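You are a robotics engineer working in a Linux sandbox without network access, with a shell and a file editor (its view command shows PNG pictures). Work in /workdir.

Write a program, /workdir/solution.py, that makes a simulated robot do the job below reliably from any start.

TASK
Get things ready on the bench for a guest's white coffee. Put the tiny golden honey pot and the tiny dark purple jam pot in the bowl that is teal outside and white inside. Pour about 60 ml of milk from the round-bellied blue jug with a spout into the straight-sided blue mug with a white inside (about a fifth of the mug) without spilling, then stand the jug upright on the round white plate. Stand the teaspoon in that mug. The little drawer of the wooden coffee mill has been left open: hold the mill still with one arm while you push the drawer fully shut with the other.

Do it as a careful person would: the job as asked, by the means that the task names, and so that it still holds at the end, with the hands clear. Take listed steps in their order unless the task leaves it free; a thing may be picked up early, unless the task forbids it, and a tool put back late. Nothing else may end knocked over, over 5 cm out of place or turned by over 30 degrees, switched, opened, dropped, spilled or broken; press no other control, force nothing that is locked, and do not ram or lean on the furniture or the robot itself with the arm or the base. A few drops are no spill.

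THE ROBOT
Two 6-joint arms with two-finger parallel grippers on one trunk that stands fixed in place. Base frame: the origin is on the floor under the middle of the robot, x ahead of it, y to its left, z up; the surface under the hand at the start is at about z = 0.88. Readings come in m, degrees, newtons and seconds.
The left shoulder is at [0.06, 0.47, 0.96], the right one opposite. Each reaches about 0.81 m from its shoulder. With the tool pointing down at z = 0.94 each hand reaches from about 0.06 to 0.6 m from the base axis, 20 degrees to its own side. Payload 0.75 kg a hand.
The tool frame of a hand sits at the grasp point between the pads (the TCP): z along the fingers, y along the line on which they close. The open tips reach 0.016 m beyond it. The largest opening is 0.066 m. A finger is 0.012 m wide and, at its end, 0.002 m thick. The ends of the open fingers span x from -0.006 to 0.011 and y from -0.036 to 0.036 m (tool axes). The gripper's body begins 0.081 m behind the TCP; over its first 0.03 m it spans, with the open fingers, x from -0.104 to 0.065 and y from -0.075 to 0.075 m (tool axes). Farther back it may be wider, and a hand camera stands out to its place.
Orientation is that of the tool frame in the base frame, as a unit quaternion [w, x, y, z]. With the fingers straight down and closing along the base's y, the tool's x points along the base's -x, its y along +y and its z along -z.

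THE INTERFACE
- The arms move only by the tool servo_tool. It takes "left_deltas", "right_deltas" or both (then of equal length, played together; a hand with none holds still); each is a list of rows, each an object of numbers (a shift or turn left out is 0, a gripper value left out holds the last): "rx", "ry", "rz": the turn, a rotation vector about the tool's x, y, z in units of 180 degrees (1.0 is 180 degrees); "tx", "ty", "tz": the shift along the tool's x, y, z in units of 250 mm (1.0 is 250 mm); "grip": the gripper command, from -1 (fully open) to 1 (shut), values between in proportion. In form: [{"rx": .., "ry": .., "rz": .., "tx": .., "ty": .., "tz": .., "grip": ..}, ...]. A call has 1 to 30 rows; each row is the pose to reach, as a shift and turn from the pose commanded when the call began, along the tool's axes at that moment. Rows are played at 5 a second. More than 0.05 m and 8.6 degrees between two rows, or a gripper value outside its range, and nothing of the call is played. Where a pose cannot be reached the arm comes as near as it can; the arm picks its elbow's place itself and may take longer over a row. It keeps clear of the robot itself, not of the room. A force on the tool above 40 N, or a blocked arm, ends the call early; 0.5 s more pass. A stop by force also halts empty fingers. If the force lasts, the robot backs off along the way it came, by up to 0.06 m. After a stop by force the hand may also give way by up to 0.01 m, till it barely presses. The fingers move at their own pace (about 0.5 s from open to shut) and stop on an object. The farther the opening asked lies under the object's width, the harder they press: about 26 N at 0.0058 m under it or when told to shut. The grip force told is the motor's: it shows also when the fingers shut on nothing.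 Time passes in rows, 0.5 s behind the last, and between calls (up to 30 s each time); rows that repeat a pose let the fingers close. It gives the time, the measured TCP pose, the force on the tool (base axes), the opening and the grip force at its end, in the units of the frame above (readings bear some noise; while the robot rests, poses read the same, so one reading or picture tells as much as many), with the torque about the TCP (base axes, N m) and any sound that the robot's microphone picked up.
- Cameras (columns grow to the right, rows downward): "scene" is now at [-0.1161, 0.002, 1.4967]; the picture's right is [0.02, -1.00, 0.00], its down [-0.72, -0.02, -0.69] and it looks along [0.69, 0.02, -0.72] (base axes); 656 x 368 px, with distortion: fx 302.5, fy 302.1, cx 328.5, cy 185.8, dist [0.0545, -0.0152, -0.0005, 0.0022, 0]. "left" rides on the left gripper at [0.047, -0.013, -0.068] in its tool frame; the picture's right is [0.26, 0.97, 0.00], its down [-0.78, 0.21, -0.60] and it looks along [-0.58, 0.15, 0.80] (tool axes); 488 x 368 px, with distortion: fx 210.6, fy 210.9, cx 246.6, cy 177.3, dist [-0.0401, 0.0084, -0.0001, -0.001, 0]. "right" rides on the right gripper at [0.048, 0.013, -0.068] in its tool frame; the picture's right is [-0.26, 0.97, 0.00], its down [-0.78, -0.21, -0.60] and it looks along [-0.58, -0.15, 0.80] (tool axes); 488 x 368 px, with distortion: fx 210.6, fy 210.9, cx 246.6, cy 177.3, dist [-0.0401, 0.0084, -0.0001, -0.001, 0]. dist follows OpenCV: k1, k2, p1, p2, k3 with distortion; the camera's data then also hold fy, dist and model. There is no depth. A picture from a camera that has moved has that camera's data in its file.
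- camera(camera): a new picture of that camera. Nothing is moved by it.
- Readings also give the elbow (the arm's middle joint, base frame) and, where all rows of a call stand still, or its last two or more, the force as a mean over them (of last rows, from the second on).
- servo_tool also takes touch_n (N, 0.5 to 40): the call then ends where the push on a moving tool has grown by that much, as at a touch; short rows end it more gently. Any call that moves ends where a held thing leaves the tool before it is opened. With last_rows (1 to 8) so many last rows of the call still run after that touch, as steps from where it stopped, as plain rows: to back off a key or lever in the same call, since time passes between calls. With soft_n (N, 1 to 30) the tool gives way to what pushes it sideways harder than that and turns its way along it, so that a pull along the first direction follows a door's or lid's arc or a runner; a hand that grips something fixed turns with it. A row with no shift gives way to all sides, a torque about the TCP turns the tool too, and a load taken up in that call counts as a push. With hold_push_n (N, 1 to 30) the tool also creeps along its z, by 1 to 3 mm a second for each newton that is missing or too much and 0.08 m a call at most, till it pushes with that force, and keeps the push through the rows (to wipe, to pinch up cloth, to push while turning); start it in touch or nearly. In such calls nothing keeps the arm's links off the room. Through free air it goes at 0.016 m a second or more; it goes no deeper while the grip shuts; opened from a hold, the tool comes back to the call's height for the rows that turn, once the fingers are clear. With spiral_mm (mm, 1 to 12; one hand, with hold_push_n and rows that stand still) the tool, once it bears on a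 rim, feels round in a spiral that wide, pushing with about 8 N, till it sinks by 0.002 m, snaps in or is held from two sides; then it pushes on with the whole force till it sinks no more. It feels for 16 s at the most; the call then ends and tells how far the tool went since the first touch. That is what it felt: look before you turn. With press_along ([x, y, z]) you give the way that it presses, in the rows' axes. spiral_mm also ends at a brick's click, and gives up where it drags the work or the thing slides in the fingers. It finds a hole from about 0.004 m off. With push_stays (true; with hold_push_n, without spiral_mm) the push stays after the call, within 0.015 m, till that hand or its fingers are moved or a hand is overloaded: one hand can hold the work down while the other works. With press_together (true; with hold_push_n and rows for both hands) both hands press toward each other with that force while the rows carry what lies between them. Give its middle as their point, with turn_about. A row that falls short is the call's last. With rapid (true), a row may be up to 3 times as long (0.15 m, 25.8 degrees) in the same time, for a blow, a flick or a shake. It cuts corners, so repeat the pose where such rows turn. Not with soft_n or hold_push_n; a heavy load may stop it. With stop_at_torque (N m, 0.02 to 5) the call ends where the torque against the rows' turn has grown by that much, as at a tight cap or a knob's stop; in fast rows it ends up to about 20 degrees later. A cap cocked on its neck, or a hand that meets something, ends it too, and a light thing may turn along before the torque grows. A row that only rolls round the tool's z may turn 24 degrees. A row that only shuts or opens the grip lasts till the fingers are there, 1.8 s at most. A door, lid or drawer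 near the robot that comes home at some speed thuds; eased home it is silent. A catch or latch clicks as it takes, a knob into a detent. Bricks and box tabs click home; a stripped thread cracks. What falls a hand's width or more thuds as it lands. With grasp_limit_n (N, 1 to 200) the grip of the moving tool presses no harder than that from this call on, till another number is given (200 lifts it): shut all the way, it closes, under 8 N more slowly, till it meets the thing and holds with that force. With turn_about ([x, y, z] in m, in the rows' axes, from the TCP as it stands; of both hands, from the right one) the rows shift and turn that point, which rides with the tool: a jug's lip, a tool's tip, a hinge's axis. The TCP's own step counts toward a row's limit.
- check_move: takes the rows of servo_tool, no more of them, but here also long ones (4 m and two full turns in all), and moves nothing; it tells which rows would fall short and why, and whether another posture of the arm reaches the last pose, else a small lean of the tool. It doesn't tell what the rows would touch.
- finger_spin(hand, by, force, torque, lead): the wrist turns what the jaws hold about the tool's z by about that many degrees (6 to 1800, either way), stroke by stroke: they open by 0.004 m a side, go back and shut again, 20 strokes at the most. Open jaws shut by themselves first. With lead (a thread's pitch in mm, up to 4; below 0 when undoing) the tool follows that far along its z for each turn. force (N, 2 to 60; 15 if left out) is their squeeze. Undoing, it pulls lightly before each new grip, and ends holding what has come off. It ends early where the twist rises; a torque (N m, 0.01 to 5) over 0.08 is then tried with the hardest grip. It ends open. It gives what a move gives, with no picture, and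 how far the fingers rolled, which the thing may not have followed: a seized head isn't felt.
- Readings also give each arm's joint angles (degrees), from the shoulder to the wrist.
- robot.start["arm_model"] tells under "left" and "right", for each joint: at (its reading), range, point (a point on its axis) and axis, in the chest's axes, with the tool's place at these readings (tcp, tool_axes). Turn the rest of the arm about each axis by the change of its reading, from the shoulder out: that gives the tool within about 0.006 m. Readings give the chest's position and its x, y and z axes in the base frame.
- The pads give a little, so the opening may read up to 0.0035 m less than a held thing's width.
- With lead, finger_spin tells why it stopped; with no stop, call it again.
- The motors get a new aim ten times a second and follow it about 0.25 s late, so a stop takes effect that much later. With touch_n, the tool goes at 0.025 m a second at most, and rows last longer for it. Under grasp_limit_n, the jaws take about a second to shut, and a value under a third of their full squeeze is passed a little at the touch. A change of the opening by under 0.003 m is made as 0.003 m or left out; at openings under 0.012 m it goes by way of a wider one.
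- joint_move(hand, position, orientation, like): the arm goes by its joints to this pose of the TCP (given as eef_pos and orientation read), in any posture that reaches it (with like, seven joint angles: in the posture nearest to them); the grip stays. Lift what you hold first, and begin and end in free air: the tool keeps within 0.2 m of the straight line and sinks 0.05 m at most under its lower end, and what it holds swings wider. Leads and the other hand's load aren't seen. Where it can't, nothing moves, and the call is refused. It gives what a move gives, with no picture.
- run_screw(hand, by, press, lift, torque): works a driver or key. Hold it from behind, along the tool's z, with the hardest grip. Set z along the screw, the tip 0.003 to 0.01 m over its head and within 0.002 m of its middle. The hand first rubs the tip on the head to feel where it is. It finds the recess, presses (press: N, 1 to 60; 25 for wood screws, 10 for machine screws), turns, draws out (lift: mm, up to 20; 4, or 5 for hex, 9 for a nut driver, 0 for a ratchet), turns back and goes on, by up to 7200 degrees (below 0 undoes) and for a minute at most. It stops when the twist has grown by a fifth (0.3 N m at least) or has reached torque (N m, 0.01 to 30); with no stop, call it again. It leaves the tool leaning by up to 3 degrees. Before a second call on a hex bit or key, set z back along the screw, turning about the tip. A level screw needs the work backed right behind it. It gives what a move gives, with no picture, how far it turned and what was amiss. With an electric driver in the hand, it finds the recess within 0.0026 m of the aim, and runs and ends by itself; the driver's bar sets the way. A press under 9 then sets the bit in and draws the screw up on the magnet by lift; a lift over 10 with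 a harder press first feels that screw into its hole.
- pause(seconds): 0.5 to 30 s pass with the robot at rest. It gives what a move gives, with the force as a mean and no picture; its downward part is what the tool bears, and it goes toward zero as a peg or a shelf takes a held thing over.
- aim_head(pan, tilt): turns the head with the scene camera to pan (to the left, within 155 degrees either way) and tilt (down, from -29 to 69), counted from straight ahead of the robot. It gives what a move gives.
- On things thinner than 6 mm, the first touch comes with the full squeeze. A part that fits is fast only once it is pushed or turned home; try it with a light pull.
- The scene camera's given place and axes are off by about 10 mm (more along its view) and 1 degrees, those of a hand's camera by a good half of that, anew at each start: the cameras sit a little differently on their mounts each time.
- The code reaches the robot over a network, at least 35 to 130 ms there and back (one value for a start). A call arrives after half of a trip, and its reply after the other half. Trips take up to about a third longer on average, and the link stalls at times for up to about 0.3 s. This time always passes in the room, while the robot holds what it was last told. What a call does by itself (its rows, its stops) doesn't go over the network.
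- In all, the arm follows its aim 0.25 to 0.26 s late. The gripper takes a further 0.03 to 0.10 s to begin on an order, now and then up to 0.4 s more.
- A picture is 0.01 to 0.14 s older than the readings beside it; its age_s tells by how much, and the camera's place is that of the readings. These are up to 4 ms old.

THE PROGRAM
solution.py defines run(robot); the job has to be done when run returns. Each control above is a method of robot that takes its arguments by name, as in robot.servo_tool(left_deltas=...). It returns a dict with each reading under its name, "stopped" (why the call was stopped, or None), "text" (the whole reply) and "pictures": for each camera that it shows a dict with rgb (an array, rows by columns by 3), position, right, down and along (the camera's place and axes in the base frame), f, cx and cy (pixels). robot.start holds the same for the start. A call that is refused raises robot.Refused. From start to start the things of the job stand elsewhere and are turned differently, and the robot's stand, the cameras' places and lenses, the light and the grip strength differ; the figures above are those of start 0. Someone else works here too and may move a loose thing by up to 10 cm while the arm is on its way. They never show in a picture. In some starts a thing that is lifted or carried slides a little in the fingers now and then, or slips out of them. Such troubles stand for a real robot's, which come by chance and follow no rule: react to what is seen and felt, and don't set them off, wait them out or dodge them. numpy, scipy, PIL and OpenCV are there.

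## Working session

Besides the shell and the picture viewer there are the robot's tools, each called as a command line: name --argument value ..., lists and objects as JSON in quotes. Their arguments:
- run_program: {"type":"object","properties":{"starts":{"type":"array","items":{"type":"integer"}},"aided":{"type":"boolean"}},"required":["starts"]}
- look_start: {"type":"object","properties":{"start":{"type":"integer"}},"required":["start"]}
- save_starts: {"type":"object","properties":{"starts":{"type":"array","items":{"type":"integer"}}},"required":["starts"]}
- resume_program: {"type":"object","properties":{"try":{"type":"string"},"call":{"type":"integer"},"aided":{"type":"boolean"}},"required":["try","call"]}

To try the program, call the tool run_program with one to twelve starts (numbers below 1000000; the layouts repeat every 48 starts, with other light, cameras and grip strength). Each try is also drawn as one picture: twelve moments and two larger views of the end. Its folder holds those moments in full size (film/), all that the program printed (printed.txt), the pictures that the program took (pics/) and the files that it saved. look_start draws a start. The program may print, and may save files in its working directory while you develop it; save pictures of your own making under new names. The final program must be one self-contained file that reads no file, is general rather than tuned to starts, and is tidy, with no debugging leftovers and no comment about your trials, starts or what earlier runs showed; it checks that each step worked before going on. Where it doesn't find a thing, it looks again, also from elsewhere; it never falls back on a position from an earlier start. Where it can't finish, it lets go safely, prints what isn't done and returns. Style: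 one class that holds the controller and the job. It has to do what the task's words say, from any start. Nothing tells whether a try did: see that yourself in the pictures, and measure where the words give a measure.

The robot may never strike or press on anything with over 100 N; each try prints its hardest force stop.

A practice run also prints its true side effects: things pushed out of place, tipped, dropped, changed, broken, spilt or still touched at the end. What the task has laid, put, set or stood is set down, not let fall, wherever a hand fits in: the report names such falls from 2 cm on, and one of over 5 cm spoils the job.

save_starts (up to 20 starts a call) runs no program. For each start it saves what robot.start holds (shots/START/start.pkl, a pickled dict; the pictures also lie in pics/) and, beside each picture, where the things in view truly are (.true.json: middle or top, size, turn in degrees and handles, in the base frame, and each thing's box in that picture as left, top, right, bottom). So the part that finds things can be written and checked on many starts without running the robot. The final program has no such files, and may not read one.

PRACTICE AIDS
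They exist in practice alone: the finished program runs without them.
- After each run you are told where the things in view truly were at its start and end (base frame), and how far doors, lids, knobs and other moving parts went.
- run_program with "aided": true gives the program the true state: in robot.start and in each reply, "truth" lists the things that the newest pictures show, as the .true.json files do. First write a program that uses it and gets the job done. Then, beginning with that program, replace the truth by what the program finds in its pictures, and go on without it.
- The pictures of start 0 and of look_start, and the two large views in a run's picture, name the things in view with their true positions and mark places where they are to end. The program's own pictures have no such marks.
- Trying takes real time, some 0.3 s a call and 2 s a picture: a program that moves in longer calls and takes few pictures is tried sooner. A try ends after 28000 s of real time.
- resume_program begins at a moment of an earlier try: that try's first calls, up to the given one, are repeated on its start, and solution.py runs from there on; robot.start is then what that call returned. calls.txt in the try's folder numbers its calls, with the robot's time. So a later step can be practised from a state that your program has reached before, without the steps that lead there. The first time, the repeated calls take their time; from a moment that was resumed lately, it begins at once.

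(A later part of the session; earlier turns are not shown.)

View /workdir/runs/048_start138/film.png

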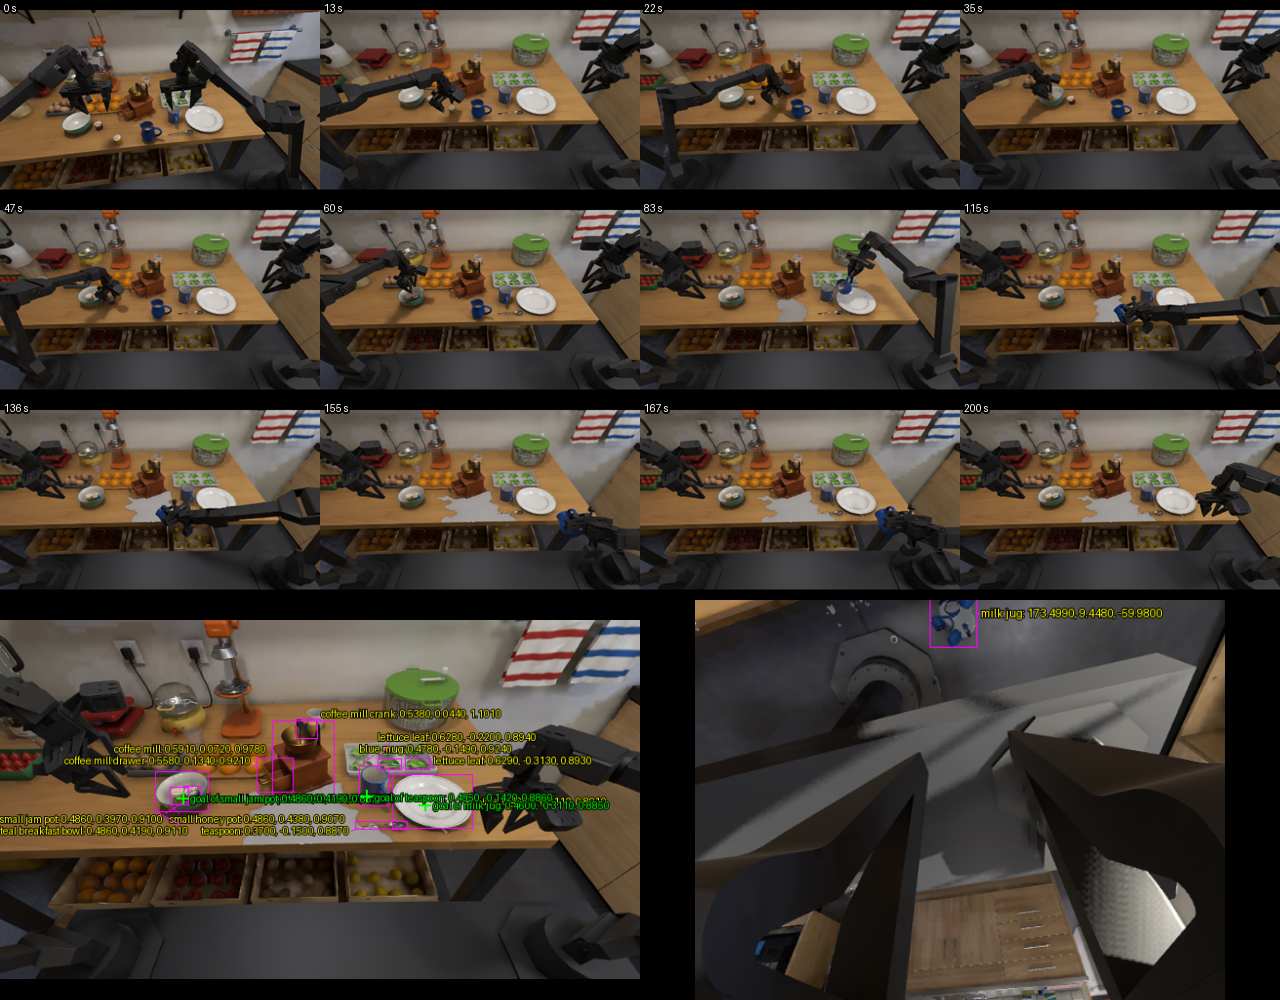

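```bash
cd /workdir/runs; tail -12 048_start138/log.txt | cut -c1-200; for r in 044_start233 048_start235 048_start237; do echo == $r; sed -n '/STEP shut/,$p' $r/log.txt | grep -v "^    settle\|^  \[" | grep -A1 "mill plan\|gripped\|pushed\|drawer gap\|TROUBLE" | grep -v "^--" | cut -c1-150; done
```

```text
 t=190.6 TROUBLE the jug has slid in the fingers
 t=190.6 TROUBLE there is no room to set the jug down
 t=190.6 TROUBLE there is no room to set the jug down
 t=190.6 TROUBLE there is no room to set the jug down
 t=190.6 TROUBLE there is no room to set the jug down
 t=190.6 TROUBLE there is no room to set the jug down
 t=190.6 TROUBLE there is no room to set the jug down
 t=190.6 TROUBLE there is no room to set the jug down
 t=190.6 TROUBLE there is no room to set the jug down
      #130 servo r n=30 t=197.7 p=[0.286, -0.2228, 1.008] w=0.0344 g=0.0 F=[6.7, 14.4, 3.8] q=[62, 0, 103, -24, 86, -125]  stops so far: 9, the hardest at 40 N
      #131 servo r n=9 t=200.1 p=[0.2464, -0.3522, 1.0272] w=0.0344 g=0.0 F=[11.4, 7.9, 4.2] q=[31, -22, 119, 2, 89, -149]  stops so far: 9, the hardest at 40 N
    settle right [ 1.8 -1.1  0.5] [[0.2, -0.5, -0.2, 0.0, -0.0, 0.1], [0.2, -0.1, 0.1, 0.2, -0.3, 0.0]]
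== 044_start233
 t=233.3 mill plan 0.0286 left [[0.253, 0.146, -0.956], [-0.045, -0.029, 0.168]] 0.0 [ 90.  50. 180.   0.]
      #181 servo l n=12 t=238.8 p=[0.4777, 0.1401, 1.1099] w=0.0341 g=0.0 F=[-21.4, 18.0, -16.8] q=[39, 27, 43, -2, 92, -88] 
 t=247.8 gripped mill 0.0031 33.3
      #195 servo r n=22 t=253.1 p=[0.4075, 0.0186, 0.9645] w=0.0 g=25.6 F=[-7.8, -12.4, 0.9] q=[63, 27, 83, -46, 37, -116] 
 t=256.5 pushed 0.045 given 0.0017 ahead 0.0482 z 0.0585
      #202 servo r n=3 t=257.9 p=[0.4557, 0.0434, 0.9446] w=0.0 g=25.7 F=[-12.3, -20.4, -1.1] q=[59, 37, 70, -40, 35, -125] 
 t=257.9 pushed 0.028 given 0.002 ahead 0.0294 z 0.0591
      #204 servo r n=7 t=260.1 p=[0.4624, 0.0487, 0.9475] w=0.0 g=25.9 F=[-13.2, -20.9, -2.2] q=[59, 38, 68, -39, 36, -126] 
 t=260.1 pushed 0.019 given 0.002 ahead 0.0207 z 0.0627
      #206 servo r n=6 t=262.1 p=[0.4689, 0.0504, 0.9453] w=0.0 g=25.9 F=[-13.5, -21.0, -1.2] q=[58, 39, 66, -38, 36, -127] 
 t=262.1 pushed 0.012 given 0.0021 ahead 0.0143 z 0.0607
      #208 servo r n=3 t=263.5 p=[0.4746, 0.0539, 0.9457] w=0.0 g=25.8 F=[-13.4, -22.4, -2.6] q=[58, 41, 63, -37, 37, -129] 
 t=263.5 pushed 0.006 given 0.002 ahead 0.0079 z 0.0608
      #210 servo r n=2 t=264.8 p=[0.4772, 0.0552, 0.9459] w=0.0 g=25.4 F=[-15.1, -22.2, -1.5] q=[58, 41, 62, -36, 37, -130] 
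 t=264.8 pushed 0.003 given 0.002 ahead 0.0047 z 0.0608
      #212 servo r n=2 t=266.0 p=[0.4718, 0.0548, 0.9506] w=0.0 g=26.5 F=[14.3, 22.7, -3.2] q=[58, 40, 63, -36, 38, -130] 
 t=280.3 drawer gap 0.0019
== 048_start235
 t=353.8 mill plan 0.0248 left [[0.417, 0.374, -0.828], [0.014, -0.052, 0.167]] 0.029 [120.  70. 225.   0.]
      #254 servo l n=10 t=360.8 p=[0.4966, 0.1242, 1.1019] w=0.0338 g=0.1 F=[-15.9, 10.4, -9.8] q=[32, 22, 58, 19, 73, -61] 
 t=369.9 gripped mill 0.0062 22.8
      #268 servo r n=16 t=374.0 p=[0.4018, 0.0996, 0.949] w=0.0 g=18.2 F=[-7.3, -21.6, 1.8] q=[72, 46, 63, -76, 51, -39] 
 t=382.5 pushed 0.045 given 0.0003 ahead 0.0482 z 0.06
      #281 servo r n=3 t=384.0 p=[0.4388, 0.0956, 0.9432] w=0.0 g=18.1 F=[-9.4, -18.5, 3.1] q=[68, 48, 61, -81, 48, -36] 
 t=384.0 pushed 0.028 given 0.0015 ahead 0.0264 z 0.0607
      #283 servo r n=7 t=386.2 p=[0.4453, 0.095, 0.9454] w=0.0 g=18.4 F=[-10.7, -21.6, 2.7] q=[68, 49, 60, -80, 47, -37] 
 t=386.2 pushed 0.019 given 0.0023 ahead 0.0203 z 0.0623
      #285 servo r n=7 t=388.5 p=[0.454, 0.0915, 0.9449] w=0.0 g=17.9 F=[-5.5, -9.4, 4.0] q=[67, 49, 60, -81, 46, -37] 
 t=388.5 pushed 0.012 given 0.0032 ahead 0.0116 z 0.0626
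      #287 servo r n=3 t=389.9 p=[0.4585, 0.0897, 0.9423] w=0.0 g=17.9 F=[-11.2, -21.5, 3.1] q=[66, 49, 60, -81, 46, -37] 
 t=389.9 pushed 0.006 given 0.0027 ahead 0.0056 z 0.0588
      #289 servo r n=3 t=391.4 p=[0.4619, 0.0893, 0.9432] w=0.0 g=18.3 F=[-11.4, -21.4, 1.7] q=[66, 49, 60, -81, 45, -37] 
 t=391.4 pushed 0.003 given 0.0027 ahead 0.0025 z 0.0592
      #291 servo r n=3 t=393.0 p=[0.4571, 0.0918, 0.9502] w=0.0 g=18.1 F=[-0.3, -2.7, -8.0] q=[67, 49, 60, -80, 46, -38] 
 t=406.1 drawer gap 0.0037
== 048_start237
 t=178.6 mill plan 0.0276 left [[0.56, -0.031, -0.828], [-0.027, -0.046, 0.167]] 0.0 [ 90.  50. 180.   0.]
      #143 servo l n=11 t=184.6 p=[0.4023, 0.0162, 1.1093] w=0.0338 g=0.1 F=[-17.8, 18.5, -12.6] q=[45, 27, 50, 25, 78, -76] 
 t=184.6 TROUBLE the mill is not where it was
      #146 servo l n=11 t=188.2 p=[0.277, 0.3547, 1.1724] w=0.0338 g=0.0 F=[9.7, -4.0, 8.7] q=[18, -29, 98, 13, 95, -38] 
 t=189.1 mill plan 0.0282 left [[0.365, 0.115, -0.924], [-0.026, -0.047, 0.168]] 0.0 [ 90.  50. 180.   0.]
      #151 servo l n=11 t=195.7 p=[0.4188, 0.0474, 1.1092] w=0.0338 g=0.1 F=[-18.0, 19.3, -14.3] q=[46, 28, 44, 10, 86, -70] 
 t=203.8 gripped mill 0.0029 30.0
      #165 servo r n=20 t=208.6 p=[0.3071, -0.0036, 0.9689] w=0.0 g=22.8 F=[-3.3, -16.7, 0.3] q=[78, 24, 88, -56, 61, -83] 
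 t=214.3 pushed 0.045 given 0.0015 ahead 0.0482 z 0.0595
      #175 servo r n=3 t=215.6 p=[0.36, 0.0044, 0.9553] w=0.0 g=22.5 F=[-7.7, -18.5, -0.1] q=[72, 29, 83, -57, 56, -86] 
 t=215.6 pushed 0.028 given 0.0033 ahead 0.0314 z 0.0602
      #177 servo r n=7 t=217.7 p=[0.3681, 0.0069, 0.9564] w=0.0 g=23.0 F=[-8.6, -17.1, -0.8] q=[71, 30, 82, -57, 56, -87] 
 t=217.7 pushed 0.019 given 0.0025 ahead 0.0229 z 0.0618
      #179 servo r n=6 t=219.7 p=[0.3773, 0.0074, 0.9561] w=0.0 g=22.8 F=[-8.4, -18.6, 0.0] q=[70, 30, 81, -57, 55, -88] 
 t=219.7 pushed 0.012 given 0.0017 ahead 0.0126 z 0.0616
      #181 servo r n=6 t=221.6 p=[0.3827, 0.0084, 0.9557] w=0.0 g=22.6 F=[-8.6, -18.2, -0.2] q=[70, 31, 80, -56, 55, -89] 
 t=221.6 pushed 0.006 given 0.0017 ahead 0.007 z 0.061
      #183 servo r n=3 t=222.9 p=[0.3856, 0.0092, 0.9565] w=0.0 g=22.7 F=[-5.6, -9.4, 0.8] q=[69, 31, 80, -56, 54, -90] 
 t=222.9 pushed 0.003 given 0.0017 ahead 0.0042 z 0.062
      #185 servo r n=2 t=224.0 p=[0.3786, 0.0073, 0.9649] w=0.0 g=22.9 F=[8.9, 19.3, -1.1] q=[70, 30, 80, -56, 56, -90] 
 t=236.9 drawer gap 0.0021
```

```bash
cd /workdir; wc -l dev/src/*.py; ls runs | tail -20
```

```text
   215 dev/src/a_head.py
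   134 dev/src/b_state.py
   494 dev/src/c_vision.py
   301 dev/src/d_motion.py
   232 dev/src/e_handling.py
   481 dev/src/f_job.py
  1857 total
044_start225
044_start226
044_start227
044_start228
044_start229
044_start230
044_start231
044_start232
044_start233
045_start225
046_start225
047_start225
048_start0
048_start138
048_start215
048_start225
048_start234
048_start235
048_start236
048_start237
```

```bash
cd /workdir/dev; cat src/f_job.py
```

```text
    # ------------------------------------------------------------------ the pots

    def lettering(self, view, name):
        """The share of dark marks where a pot's lid should be; the bare bowl has none."""
        lid = self.project(view, moved(self.pose(name), ring(0.017, 0.041)))
        inside = (self.paint([Record(pixels=lid)], view.size) >= 0) & ~self.screen(view)
        size = int(0.4 * np.ptp(lid, axis=0).max()) | 1
        marks = cv2.morphologyEx(2 * np.log(view.shade[..., 2]), cv2.MORPH_BLACKHAT, np.ones((size, size))) > 0.25
        self.debug("check", view, name, marks[inside].sum() / (inside.sum() + 1))
        return marks[inside].sum() / (inside.sum() + 1)

    def put_pot(self, name):
        """Stand a pot in the bowl, to one side of the middle and across from a pot that is there."""
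        if self.things[name].holder == "bowl":
            return
        self.glance(name, "bowl")
        heading, lean, roll = grid(np.arange(24) * 15 * DEG, np.array([0, 15, 30]) * DEG, (0, np.pi))
        grip = Record(grasps=fingertips(0, 0.017, heading, lean, roll), costs=0.004 * lean,
                      opening=OPEN, widths=(0.03, 0.047))
        sides, offset = np.arange(8) * 45 * DEG, 0.019
        for other in self.known():
            if self.things[other].holder == "bowl":
                x, y = self.own_pose(other)[:2, 3]
                sides, offset = np.arctan2(-y, -x) + np.zeros(1), np.clip(0.044 - np.hypot(x, y), 0.015, 0.028)
        side, spin = grid(sides, np.arange(12) * 30 * DEG)
        goals = turn("z", side) @ shift(offset, 0, BOWL_FLOOR) @ turn("z", spin)
        hand = self.move(name, grip, Record(holder="bowl", goals=goals, costs=0.0, above=0.08, opening=0.054))
        if self.lettering(self.look(hand), name) < 0.06:
            self.forget(name)
            raise RuntimeError(f"the {name} is not in the bowl")

    # ------------------------------------------------------------------ the milk

    def pouring(self, azimuth, skew, tilt):
        """The jug's pose with its lip over the mug: its foot swung up toward an azimuth, its spout turned by skew."""
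        tilts = np.array([36, 42, 50, 60, 80]) * DEG
        back, above = (np.interp(tilt, tilts, row) * MM for row in ((12, 9, 6, 5, 5), (53, 48, 39, 29, 23)))
        return (shift(*self.pose("mug")[:3, 3]) @ turn("z", azimuth) @ shift(back, 0, MUG_RIM + above)
                @ turn("y", -np.asarray(tilt)) @ turn("z", skew) @ shift(*-JUG_LIP))

    def pour_merits(self, grasps):
        """Ways to pour (azimuth, skew), and the merit of each grasp (rows) for each of them (columns)."""
        ways = grid(np.arange(36) * 10 * DEG, np.arange(-32, 33, 8) * DEG)
        stations = self.pouring(*ways[..., None], np.array([78, 36, 50, 64]) * DEG)
        gaps = self.load_gaps("right", "jug", grasps, stations, 0.006)
        merits = np.min([self.merit("right", stations[:, i] @ grasps[:, None], gaps + 0.003) for i in (0, 1)], 0)
        return ways.T, np.where(gaps > 0, merits - 0.012 * np.abs(ways[1]), -1)

    def check_unhooked(self):
        """Neither the jug nor the drawer can be moved while the drawer's handle runs through the jug's."""
        if {"jug", "mill"} <= set(self.known()) and self.things["jug"].holder is None:
            if self.distance(moved(self.pose("jug"), JUG_LOOP[None]), ["drawer"], clutter=False)[0] < 0.008:
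                raise RuntimeError("the handles of the jug and the drawer are hooked into each other")

    def take_jug(self):
        """Take the jug by its handle in the right hand; if need be, first turn it on the bench by its neck."""
        if self.held("right") == "jug" and self.width("right") < 0.02:
            return
        self.check_unhooked()
        heading, lean, roll = grid(np.r_[-40:41:20, 140:221:20] * DEG, np.array([5, 20, 35, 45]) * DEG, (0, np.pi))
        neck = Record(grasps=fingertips(0, 0.08, heading, lean, roll) @ shift(z=0.004), opening=OPEN,
                      costs=0.002 * np.abs(np.sin(heading)) + 0.002 * lean, widths=(0.05, 0.064))
        lean = np.array([17, 22, 26]) * DEG
        grasps = fingertips(0.0395, 0.0552 - 0.008 * lean, np.pi, lean, np.pi)
        prospects = self.pour_merits(grasps)[1].max(1) - 0.02 * np.abs(lean - 22 * DEG)
        self.debug("note", "prospects", prospects.round(4))
        if prospects.max() < -0.5:
            raise RuntimeError("the mug is out of reach")
        handle = Record(grasps=grasps, opening=0.03, costs=prospects.max() - prospects, widths=(0.002, 0.016))

        def merits(stands):
            elbows = np.nan_to_num(self.solve("right", shift(z=0.03) @ stands[:, None] @ grasps)[..., 2])
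            return self.grasp_merits("right", "jug", stands, handle) - 0.025 * ramp(elbows, 52 * DEG, 28 * DEG)

        for least in (0.002, -0.008):
            if self.things["jug"].holder not in HANDS and merits(self.pose("jug")[None]).max() > least:
                break
            self.rearrange("jug", neck, lambda stands: merits(stands).max(1))
            self.park("left")
        choices = merits(self.pose("jug")[None])[0]
        self.debug("note", "handle grasps", choices.round(4))
        if choices.max() < -0.5:
            raise RuntimeError("the jug's handle is out of reach")
        self.pick("right", "jug", grasps[choices.argmax()], handle)

    @staticmethod
    def plate_place():
        x, y, heading = grid((-0.015, 0, 0.015), (-0.015, 0, 0.015), np.arange(24) * 15 * DEG)
        return Record(holder="plate", goals=shift(x, y, PLATE_FLOOR) @ turn("z", heading),
                      costs=0.15 * np.hypot(x, y), above=0.05, opening=0.03)

    def check_jug(self):
        self.check_load("right")
        self.look("right")

    def bring_jug(self, way):
        """Carry the jug upright to the mug's side; tip it only from there on, and feel its hold after each little bit."""
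        rest = self.pouring(*way, REST_TILT)
        goal, steps = self.tool_for("jug", rest), np.arange(-0.2, 0.21, 0.02)
        x, y, z = grid(rest[0, 3] + steps, rest[1, 3] + steps, BENCH + np.array([0.1, 0.13]))
        poses = self.tool_for("jug", shift(x, y, z) @ turn("z", heading_of(rest)))
        gaps = self.clearance("right", poses, self.width("right"), self.load("right"))
        strokes = np.nan_to_num(np.abs(self.solve("right", poses) - self.solve("right", goal)).max(1))
        merits = np.where(gaps > 0, self.merit("right", poses, gaps / 2) - 0.1 * apart(poses, goal)[0] - 0.005 * strokes, -1)
        self.debug("note", "upright stand", round(merits.max(), 4), apart(poses, goal)[0][merits.argmax()].round(3), round(strokes[merits.argmax()] / DEG))
        if merits.max() > -0.5:
            self.travel("right", poses[merits.argmax()], 0.02)
            self.check_jug()
        for part in filter(len, np.array_split(self.route("right", goal, upright=True), 3)):
            self.follow("right", part, 0.5)
            self.check_load("right")
        self.check_jug()

    def watch_post(self, stations):
        """The merit and pose of the left hand that keeps off the jug's stations and sees past the first into the mug."""
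        mug, later = self.pose("mug")[:3, 3], self.tool_for("jug", stations)
        heading, roll, pitch, distance = grid(np.arange(24) * 15 * DEG, np.arange(8) * 45 * DEG,
                                              np.array([-25, -10, 5]) * DEG, (0.16, 0.2, 0.25, 0.3))
        eyes = (shift(*mug) @ shift(z=MUG_RIM) @ pointing(heading, 30 * DEG, roll) @ shift(z=-distance)
                @ turn("x", pitch))
        poses = eyes @ np.linalg.inv(self.mount["left"])
        gaps = self.clearance("left", poses, OPEN, later=later)
        free = gaps > 0.003
        if not free.any():
            return -1.0, None
        around = heading[free, None] + np.linspace(-50, 50, 7) * DEG
        marks = mug + np.stack(np.broadcast_arrays(np.cos(around), np.sin(around), 0.6), -1) * MUG_RADIUS
        rays = marks[..., None, :] + (eyes[free, None, :3, 3] - marks)[..., None, :] * np.linspace(0.3, 1, 9)[:, None]
        centres, radii = self.arm_balls("right", self.solve("right", later[0]), 0.006, self.load("right"))
        clear = (np.linalg.norm(rays[..., None, :] - centres, axis=-1) - radii).min((-1, -2)) > 0.004
        x, y, z = (np.linalg.inv(eyes[free]) @ stations[0] @ shift(z=0.06))[:, :3, 3].T
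        jug_aside = ramp(np.hypot(0.5 * x, y + 0.35 * z) / z, 0.35, 0.7)
        merits = (self.merit("left", poses[free], gaps[free] / 2) - 0.04 * distance[free] - 0.006 * jug_aside
                  - 0.03 * ramp(clear.mean(1), 0.9, 0))
        return merits.max(), poses[free][merits.argmax()]

    def plan_pour(self):
        """The way to pour with the jug as it is held, and the left hand's post for watching."""
        ways, merits = self.pour_merits(np.linalg.inv(self.own_pose("jug"))[None])
        plans = []
        for i in np.argsort(-merits[0])[:16]:
            if merits[0, i] > -0.5:
                merit, post = self.watch_post(self.pouring(*ways[i], np.array([36, 56, 76]) * DEG))
                plans.append((merits[0, i] + merit, ways[i], post))
        merit, way, post = max(plans, key=lambda plan: plan[0], default=(-1, None, None))
        if merit < -0.5:
            raise RuntimeError("there is no room to pour")
        self.debug("note", "pour plan", round(merit, 4), way / DEG, post[:3, 3].round(3))
        return way, post

    def mug_wall(self, view, heights, span):
        """The log colours of the mug's far inner wall, by height (rows) and way round, and where they are in sight."""
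        mug = self.pose("mug")
        eye = moved(np.linalg.inv(mug), view.pose[None, :3, 3])[0]
        around = np.arctan2(-eye[1], -eye[0]) + np.arange(-span, span + DEG, 2.5 * DEG)
        wall = np.stack(np.broadcast_arrays(MUG_RADIUS * np.cos(around), MUG_RADIUS * np.sin(around), heights[:, None]), -1)
        mouth = wall + (eye - wall) * (MUG_RIM - wall[..., 2:]) / (eye[2] - wall[..., 2:])
        pixels = self.project(view, moved(mug, wall.reshape(-1, 3))).reshape(wall.shape[:2] + (2,))
        clear = np.hypot(mouth[..., 0], mouth[..., 1]) < MUG_RADIUS - 0.001
        clear &= self.sample(np.float32(~self.misleading(view, "mug")), pixels) > 0.9
        return 2 * np.log(self.sample(view.shade, pixels) + 1e-3), clear

    def milk_in_mug(self, view, least, most):
        """Millilitres in the mug, between two bounds, by the line that the milk draws on the wall; None without one."""
        heights = np.arange(5, 45, 0.5) * MM
        colours, clear = self.mug_wall(view, heights, 60 * DEG)
        clear = clear[:-4] & clear[4:]
        steps = np.abs(cv2.blur((colours[:-4] - colours[4:]).mean(-1) * clear, (7, 1)))
        strength = (np.minimum(steps, 0.2) * clear).sum(1) / (clear.sum(1) + 8)
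        volumes = (heights[2:-2] - MUG_FLOOR) * np.pi * MUG_RADIUS ** 2 * 1e6
        self.debug("milk", view, heights[strength.argmax() + 2], strength, clear)
        strength[(volumes < least) | (volumes > most)] = 0
        return volumes[strength.argmax()] if strength.max() > 0.035 else None

    def tip_jug(self, way, tilt, pace):
        tilts = np.linspace(tilt_of(self.pose("jug")), tilt, 40)[1:]
        self.follow("right", self.tool_for("jug", self.pouring(*way, tilts)), pace)

    def pour_portion(self, way, tilt):
        """Tip the jug so far, let the milk run, tip it back and measure what the mug holds."""
        try:
            self.tip_jug(way, tilt, 0.4)
            self.check_load("right")
            self.now = self.robot.pause(seconds=2.5)
            self.check_jug()
            reached = tilt_of(self.pose("jug"))
        finally:
            self.tip_jug(way, min(REST_TILT, tilt_of(self.pose("jug"))), 0.6)
        self.now = self.robot.pause(seconds=1)
        before, degrees = self.poured.ml, max(reached - self.poured.tilt, 0) / DEG
        ml = self.milk_in_mug(self.look("left", "mug", 0.5, loads=False), before - 5, before + 7 * degrees + 20)
        if ml is None:
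            ml = before + 4.5 * degrees * (before > 5)
        self.poured = Record(ml=max(ml, before), last=max(ml - before, 0), tilt=max(reached, self.poured.tilt))
        self.debug("note", "portion", round(tilt / DEG, 1), round(reached / DEG, 1), round(ml))

    def pour_milk(self):
        """Pour in portions while the left hand's camera sees the milk rise.

        Each portion tips the jug farther by what is missing, less the tail that the last one left to run.
        """
        self.glance("jug", "mug")
        self.park("left")
        self.take_jug()
        way, post = self.plan_pour()
        self.bring_jug(way)
        self.travel("left", post)
        self.look("left", "mug", 8.0)
        self.settle("right", self.tool_for("jug", self.pouring(*way, REST_TILT)), 0.003)
        tilts = np.arange(50, 92) * DEG
        for _ in range(12):
            gaps = self.clearance("right", self.tool_for("jug", self.pouring(*way, tilts)), 0.006, self.load("right"))
            limit = tilts[np.cumsum(gaps < -0.004) == 0].max(initial=0)
            if self.poured.ml > MILK_ML - 5 or self.poured.tilt > limit - 1.5 * DEG:
                break
            step = np.clip((MILK_ML - self.poured.ml - 0.3 * self.poured.last) / 6.5, 0.3, 7.5) * DEG
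            self.pour_portion(way, min(self.poured.tilt + step, limit))
            self.check_jug()
        self.park("left")
        if self.poured.ml < MILK_ML - 10:
            raise RuntimeError(f"the mug holds only {self.poured.ml:.0f} ml")
        print(f"The mug holds about {self.poured.ml:.0f} ml of milk.")

    def put_jug(self):
        """Stand the jug on the plate."""
        if self.things["jug"].holder == "plate":
            return
        self.glance("jug", "plate")
        self.take_jug()
        self.set_down("jug", self.plate_place())
        self.loosen("jug", (4, 4, 0), 3)
        view = self.register(self.view("right"), ["plate", "jug"])
        self.debug("note", "jug on plate", (self.own_pose("jug")[:3, 3] / MM).round(), round(tilt_of(self.pose("jug")) / DEG))
        if "jug" in view.gone or tilt_of(self.pose("jug")) > 15 * DEG:
            self.forget("jug")
            raise RuntimeError("the jug does not stand on the plate")

    # ------------------------------------------------------------------ the spoon

    def streak_in_mug(self, view):
        """How much darker than the white wall beside it something narrow in the mug is."""
        colours, clear = self.mug_wall(view, np.arange(30, 84) * MM, 90 * DEG)
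        marks = cv2.morphologyEx(np.where(clear, colours[..., 2], np.float32(-9)), cv2.MORPH_BLACKHAT, np.ones((1, 19)))
        self.debug("check", view, "spoon", np.sort((marks * clear).max(1))[-4])
        return np.sort((marks * clear).max(1))[-4]

    @staticmethod
    def spoon_grip(alongs, leans, opening):
        """Pinches of the lying spoon's handle, at places along it (mm) and with leans toward its bowl (degrees)."""
        along, lean, roll = grid(np.array(alongs) * MM, np.array(leans) * DEG, (0, np.pi))
        return Record(grasps=fingertips(along, 0.0005 + 0.005 * np.abs(np.sin(lean)), 0.0, lean, roll),
                      costs=0.001 * roll + 0.1 * np.abs(along + 0.086), opening=opening, widths=(0.0006, 0.013))

    def free_spoon(self, grip, place):
        """Lay the spoon where there is room for one of the grasps that can take it to its place."""
        def merits(stands):
            options = []
            for hand in HANDS:
                prospects = self.place_merits(hand, "spoon", grip.grasps, place).max(1)
                best = np.argsort(-prospects)[:6]
                good = Record(grasps=grip.grasps[best], costs=-prospects[best], opening=grip.opening)
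                options.append(self.grasp_merits(hand, "spoon", stands, good))
            return np.max(options, (0, 2))

        self.rearrange("spoon", self.spoon_grip(range(-100, -29, 10), range(-45, 46, 15), 0.019), merits)

    def put_spoon(self):
        """Take the spoon near the end of its handle and stand it in the mug, bowl down, leaning away from the mill."""
        if self.things["spoon"].holder == "mug":
            return
        self.glance("spoon", "mug")
        grip = self.spoon_grip((-86, -76), (0, 15, 30, 40, 50), 0.026)
        side, lean, spin = grid(np.arange(12) * 30 * DEG, np.array([8, 15]) * DEG, np.arange(8) * 45 * DEG)
        goals = turn("z", side) @ shift(z=MUG_FLOOR + 0.003) @ turn("y", np.pi / 2 + lean) @ turn("x", spin)
        ends = (self.pose("mug") @ turn("z", side) @ shift(0.045, 0, 0.11))[:, :3, 3]
        room = self.distance(ends, {"mill"} & set(self.known()), clutter=False).clip(0, 0.25)
        place = Record(holder="mug", goals=goals @ shift(*-SPOON_TIP), costs=-0.01 * lean - 0.06 * room,
                       above=0.1, opening=0.03)
        if self.things["spoon"].holder is None and self.choose_grasp("spoon", grip, place)[0] < -0.5:
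            self.free_spoon(grip, place)
        hand = self.move("spoon", grip, place)
        if self.streak_in_mug(self.look(hand)) < 0.25:
            self.park(hand)
            if self.streak_in_mug(self.register(self.view("scene"))) < 0.17:
                self.forget("spoon")
                raise RuntimeError("the spoon is not in the mug")

    # ------------------------------------------------------------------ the mill

    @staticmethod
    def pushing(gap, along, heading, lean, roll, steeper):
        """Fingertips on the drawer's front while it is open by a gap; the wider it is open, the steeper they stand."""
        return shift(y=-DRAWER_FRONT - gap) @ fingertips(along, 0.061, heading, lean - steeper * ramp(gap, 0, 0.08), roll)

    def before_push(self, push):
        return shift(z=0.02) @ self.pushing(self.drawer_gap() + 0.02, *push)

    def drawer_pushes(self):
        """Ways for shut fingers to bear on the drawer's front and pass over its handle, and their costs."""
        pushes = grid((-0.029, 0, 0.029), np.r_[15:166:15] * DEG, np.r_[40:81:10] * DEG, np.arange(8) * 45 * DEG,
                      (0, 25 * DEG))
        along, heading, lean, roll, steeper = pushes
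        balls = np.r_[FINGER_BALLS[1:], FINGER_BALLS[1:] * (1, -1, 1, 1)]
        poses = self.pose("mill") @ self.pushing(self.drawer_gap(), along, heading, lean, roll, 0)
        gaps = (self.distance(moved(poses, balls[:, :3]), ["drawer"], clutter=False) - balls[:, 3]).min(1)
        costs = (0.1 * np.abs(along) - 0.008 * np.sin(heading) * np.sin(lean - steeper / 2)
                 + 0.014 * ramp(gaps, 0.008, 0))
        return pushes[:, gaps > 0], costs[gaps > 0]

    @staticmethod
    def mill_holds():
        """Pinches of the hopper's rim and of the lid's corners: the grasps, where to check their room, and costs."""
        side, slant, heading, lean, roll = grid(np.arange(24) * 15 * DEG, np.array([5, 17, 29]) * DEG,
                                                (np.pi / 2, -np.pi / 2), np.r_[0:61:15] * DEG, (0, np.pi))
        rims = (turn("z", side) @ shift(HOPPER_RADIUS, 0, HOPPER_RIM) @ turn("y", slant)
                @ fingertips(0, -0.003, heading, lean, roll) @ shift(z=0.01 / np.cos(lean)))
        costs = 0.01 * np.abs(slant - 17 * DEG) + 0.002 * lean
        side, heading, lean, roll = grid(np.r_[45:360:90] * DEG, np.r_[-45:46:15] * DEG, np.r_[60:91:10] * DEG,
                                         (np.pi / 2, -np.pi / 2))
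        corners = turn("z", side) @ fingertips(MILL_CORNER, MILL_LID, np.pi + heading, lean, roll)
        return (np.r_[rims, corners], np.r_[rims, corners @ shift(z=-0.016)],
                np.r_[costs, 0.012 + 0.003 * np.abs(heading) - 0.004 * lean])

    def plan_mill(self, opening):
        """Which hand holds the mill and how, and which pushes the drawer and how."""
        holds, checks, hold_costs = self.mill_holds()
        pushes, push_costs = self.drawer_pushes()
        mill, plans = self.pose("mill"), []
        stations = mill @ ([self.pushing(gap, *pushes) for gap in np.linspace(0.009, self.drawer_gap() + 0.01, 4)]
                           + [self.before_push(pushes)])
        for holder, pusher in (HANDS, HANDS[::-1]):
            home = mill @ self.pushing(-0.008, *pushes)
            reached = np.flatnonzero(~np.isnan(self.solve(pusher, home)[:, 0]))
            gaps = self.clearance(pusher, stations[:, reached], 0.0, near=("drawer",)).min(0)
            merits = np.where(gaps > 0, self.merit(pusher, home[reached], gaps) - push_costs[reached], -1)
            hold_gaps = self.grasp_gaps(holder, mill @ checks, opening, ())
            free = np.flatnonzero(hold_gaps > 0)
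            for i in np.argsort(-merits)[:40:3]:
                if merits[i] > -0.5 and len(free):
                    poses = mill @ holds[free]
                    gaps = self.clearance(holder, poses, opening, near=("mill",), later=stations[:, reached[i]])
                    gaps = np.minimum(gaps, 2 * hold_gaps[free])
                    totals = np.where(gaps > 0, merits[i] + self.merit(holder, poses, gaps) - hold_costs[free], -1)
                    plans.append((totals.max(), holder, holds[free[totals.argmax()]], pusher, pushes[:, reached[i]]))
        plan = max(plans, key=lambda plan: plan[0], default=(-1,))
        if plan[0] < -0.5:
            raise RuntimeError("there is no room for both hands at the mill")
        self.debug("note", "mill plan", round(plan[0], 4), plan[1], plan[2][:3, 2:].T.round(3).tolist(), plan[4][0], (plan[4][1:] / DEG).round())
        return plan[1:]

    def track_mill(self, hand, doubt=2):
        """The mill's pose by a new view, if it may have shifted by so many millimetres and degrees."""
        self.loosen("mill", (doubt, doubt, 0), (0, 0, doubt))
        self.look(hand)
        return self.pose("mill")

    def push_home(self, holder, pusher, push):
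        """Ease the drawer in, step by step, till it holds the fingers back or the mill begins to give way."""
        self.opening[pusher] = 0.0
        gap = self.drawer_gap() + 0.008
        self.travel(pusher, self.pose("mill") @ self.before_push(push), 0.004)
        self.reach(pusher, self.track_mill(pusher) @ self.pushing(gap, *push), 0.002)
        self.settle(pusher, self.track_mill(pusher) @ self.pushing(gap, *push), 0.002)
        mill = self.track_mill(holder)
        for goal in np.array([45, 28, 19, 12, 6, 3, 0, -2.5, -5, -8]) * MM:
            if goal < gap:
                self.follow(pusher, mill @ self.pushing(np.linspace(gap, goal, 8)[1:], *push),
                            0.15 if goal > 0.02 else 0.05, free=goal > 0.015)
                gap = goal
                self.set_drawer(max(gap, 0))
                front = self.track_mill(holder) @ shift(y=-DRAWER_FRONT)
                given = (np.linalg.inv(mill) @ front)[1, 3] + DRAWER_FRONT
                ahead = -(np.linalg.inv(front) @ self.tool(pusher) @ shift(*TIP))[1, 3]
                self.debug("note", "pushed", round(goal, 4), "given", round(given, 4), "ahead", round(ahead, 4), "z", round((self.tool(pusher) @ shift(*TIP))[2, 3] - BENCH, 4))
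                if given > 0.004 or (ahead < 0.005 and (given > 0.0015 or ahead - goal > 0.006)):
                    break
        self.set_drawer(0)
        self.slide(pusher, shift(z=0.007) @ mill @ self.pushing(gap + 0.005, *push), 0.1, free=False)
        self.slide(pusher, shift(z=0.014) @ mill @ self.pushing(max(gap, 0) + 0.018, *push), 0.3, free=False)

    def shut_drawer(self):
        """Hold the mill by its hopper or its lid and push the drawer home with the other hand's fingertips."""
        self.survey("mill")
        self.check_unhooked()
        pinch = Record(opening=0.034, widths=(0.0005, 0.02))
        holder, hold, pusher, push = self.plan_mill(pinch.opening)
        self.clasp(holder, "mill", hold, pinch)
        self.track_mill(holder, 4)
        self.push_home(holder, pusher, push)
        self.debug("shot", pusher, "mill")
        self.grip(holder, pinch.opening)
        self.withdraw(holder)
        self.survey("mill")
        self.debug("note", "drawer gap", round(self.drawer_gap(), 4))
        if self.drawer_gap() > 0.018:
            raise RuntimeError("the drawer is still open")

    # ------------------------------------------------------------------ the whole job

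    def put_down_jug(self, hand):
        """Stand a jug that has slid on the bench, to take it afresh; one that only dangles is laid on the plate."""
        if self.holds[hand].swing < DANGLING:
            self.set_down("jug", self.bench_place("jug", min(self.width(hand) + 0.024, OPEN)))
        else:
            place, hanging = self.plate_place(), self.pose("jug") @ shift(*JUG_BELLY)
            place.goals = place.goals @ shift(*JUG_BELLY - hanging[:3, 3]) @ self.pose("jug")
            self.park(HANDS[hand == "left"])
            self.set_down("jug", place)
            self.forget("jug")

    def recover(self):
        """After a mishap: forget what has slipped out, put down what has slid, and draw empty hands back."""
        for hand in HANDS:
            name = self.held(hand)
            if name and self.width(hand) < self.holds[hand].least:
                self.forget(name)
            elif name and self.holds[hand].slid:
                self.put_down_jug(hand)
            if not self.held(hand) and self.clearance(hand, self.tool(hand)[None], self.width(hand))[0] < 0.015:
                self.grip(hand, max(self.opening[hand], min(self.width(hand) + 0.02, OPEN)))
                self.withdraw(hand)

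    def put_aside(self):
        """Stand whatever the hands hold on the bench."""
        for hand in filter(self.held, HANDS):
            self.set_down(self.held(hand), self.bench_place(self.held(hand), min(self.width(hand) + 0.024, OPEN)))

    def attempt(self, action, tries):
        """Do a step, with new tries after mishaps; tells whether it got done.

        When the same mishap keeps coming back, the last try starts with empty hands.
        """
        troubles, repeats = [], 0
        while len(troubles) < tries and repeats < 4:
            try:
                if troubles:
                    self.recover()
                if repeats == 3:
                    self.put_aside()
                action()
                return True
            except (RuntimeError, self.robot.Refused) as trouble:
                troubles.append(str(trouble))
                repeats, self.troubled = troubles.count(troubles[-1]), True
                self.debug("note", "TROUBLE", trouble)
                if repeats == 1:
                    print(f"At {self.now['time']:.0f} s: {trouble}.")
        return False

    def begin(self):
        for hand in HANDS:
            self.view(hand, self.robot.start["pictures"][hand])
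        for hand in HANDS:
            self.place_joints(hand, self.solve(hand, self.lookout(hand)))

    def finish(self):
        for hand in sorted(HANDS, key=lambda hand: self.tool(hand)[0, 3]):
            self.park(hand)

    def run(self):
        steps = {"put the honey pot in the bowl": lambda: self.put_pot("honey"),
                 "put the jam pot in the bowl": lambda: self.put_pot("jam"),
                 "pour the milk": self.pour_milk,
                 "stand the jug on the plate": self.put_jug,
                 "stand the teaspoon in the mug": self.put_spoon,
                 "shut the mill's drawer": self.shut_drawer}
        self.attempt(self.begin, 2)
        undone = []
        for description, step in steps.items():
            self.debug("note", "STEP", description)
            if not self.attempt(step, 7):
                undone.append(description)
                self.attempt(self.recover, 1)
                self.attempt(self.put_aside, 3)
        self.attempt(self.finish, 3)
        print("Not done: " + "; ".join(undone) + "." if undone else "All done.")


def run(robot):
    CoffeeJob(robot).run()
```

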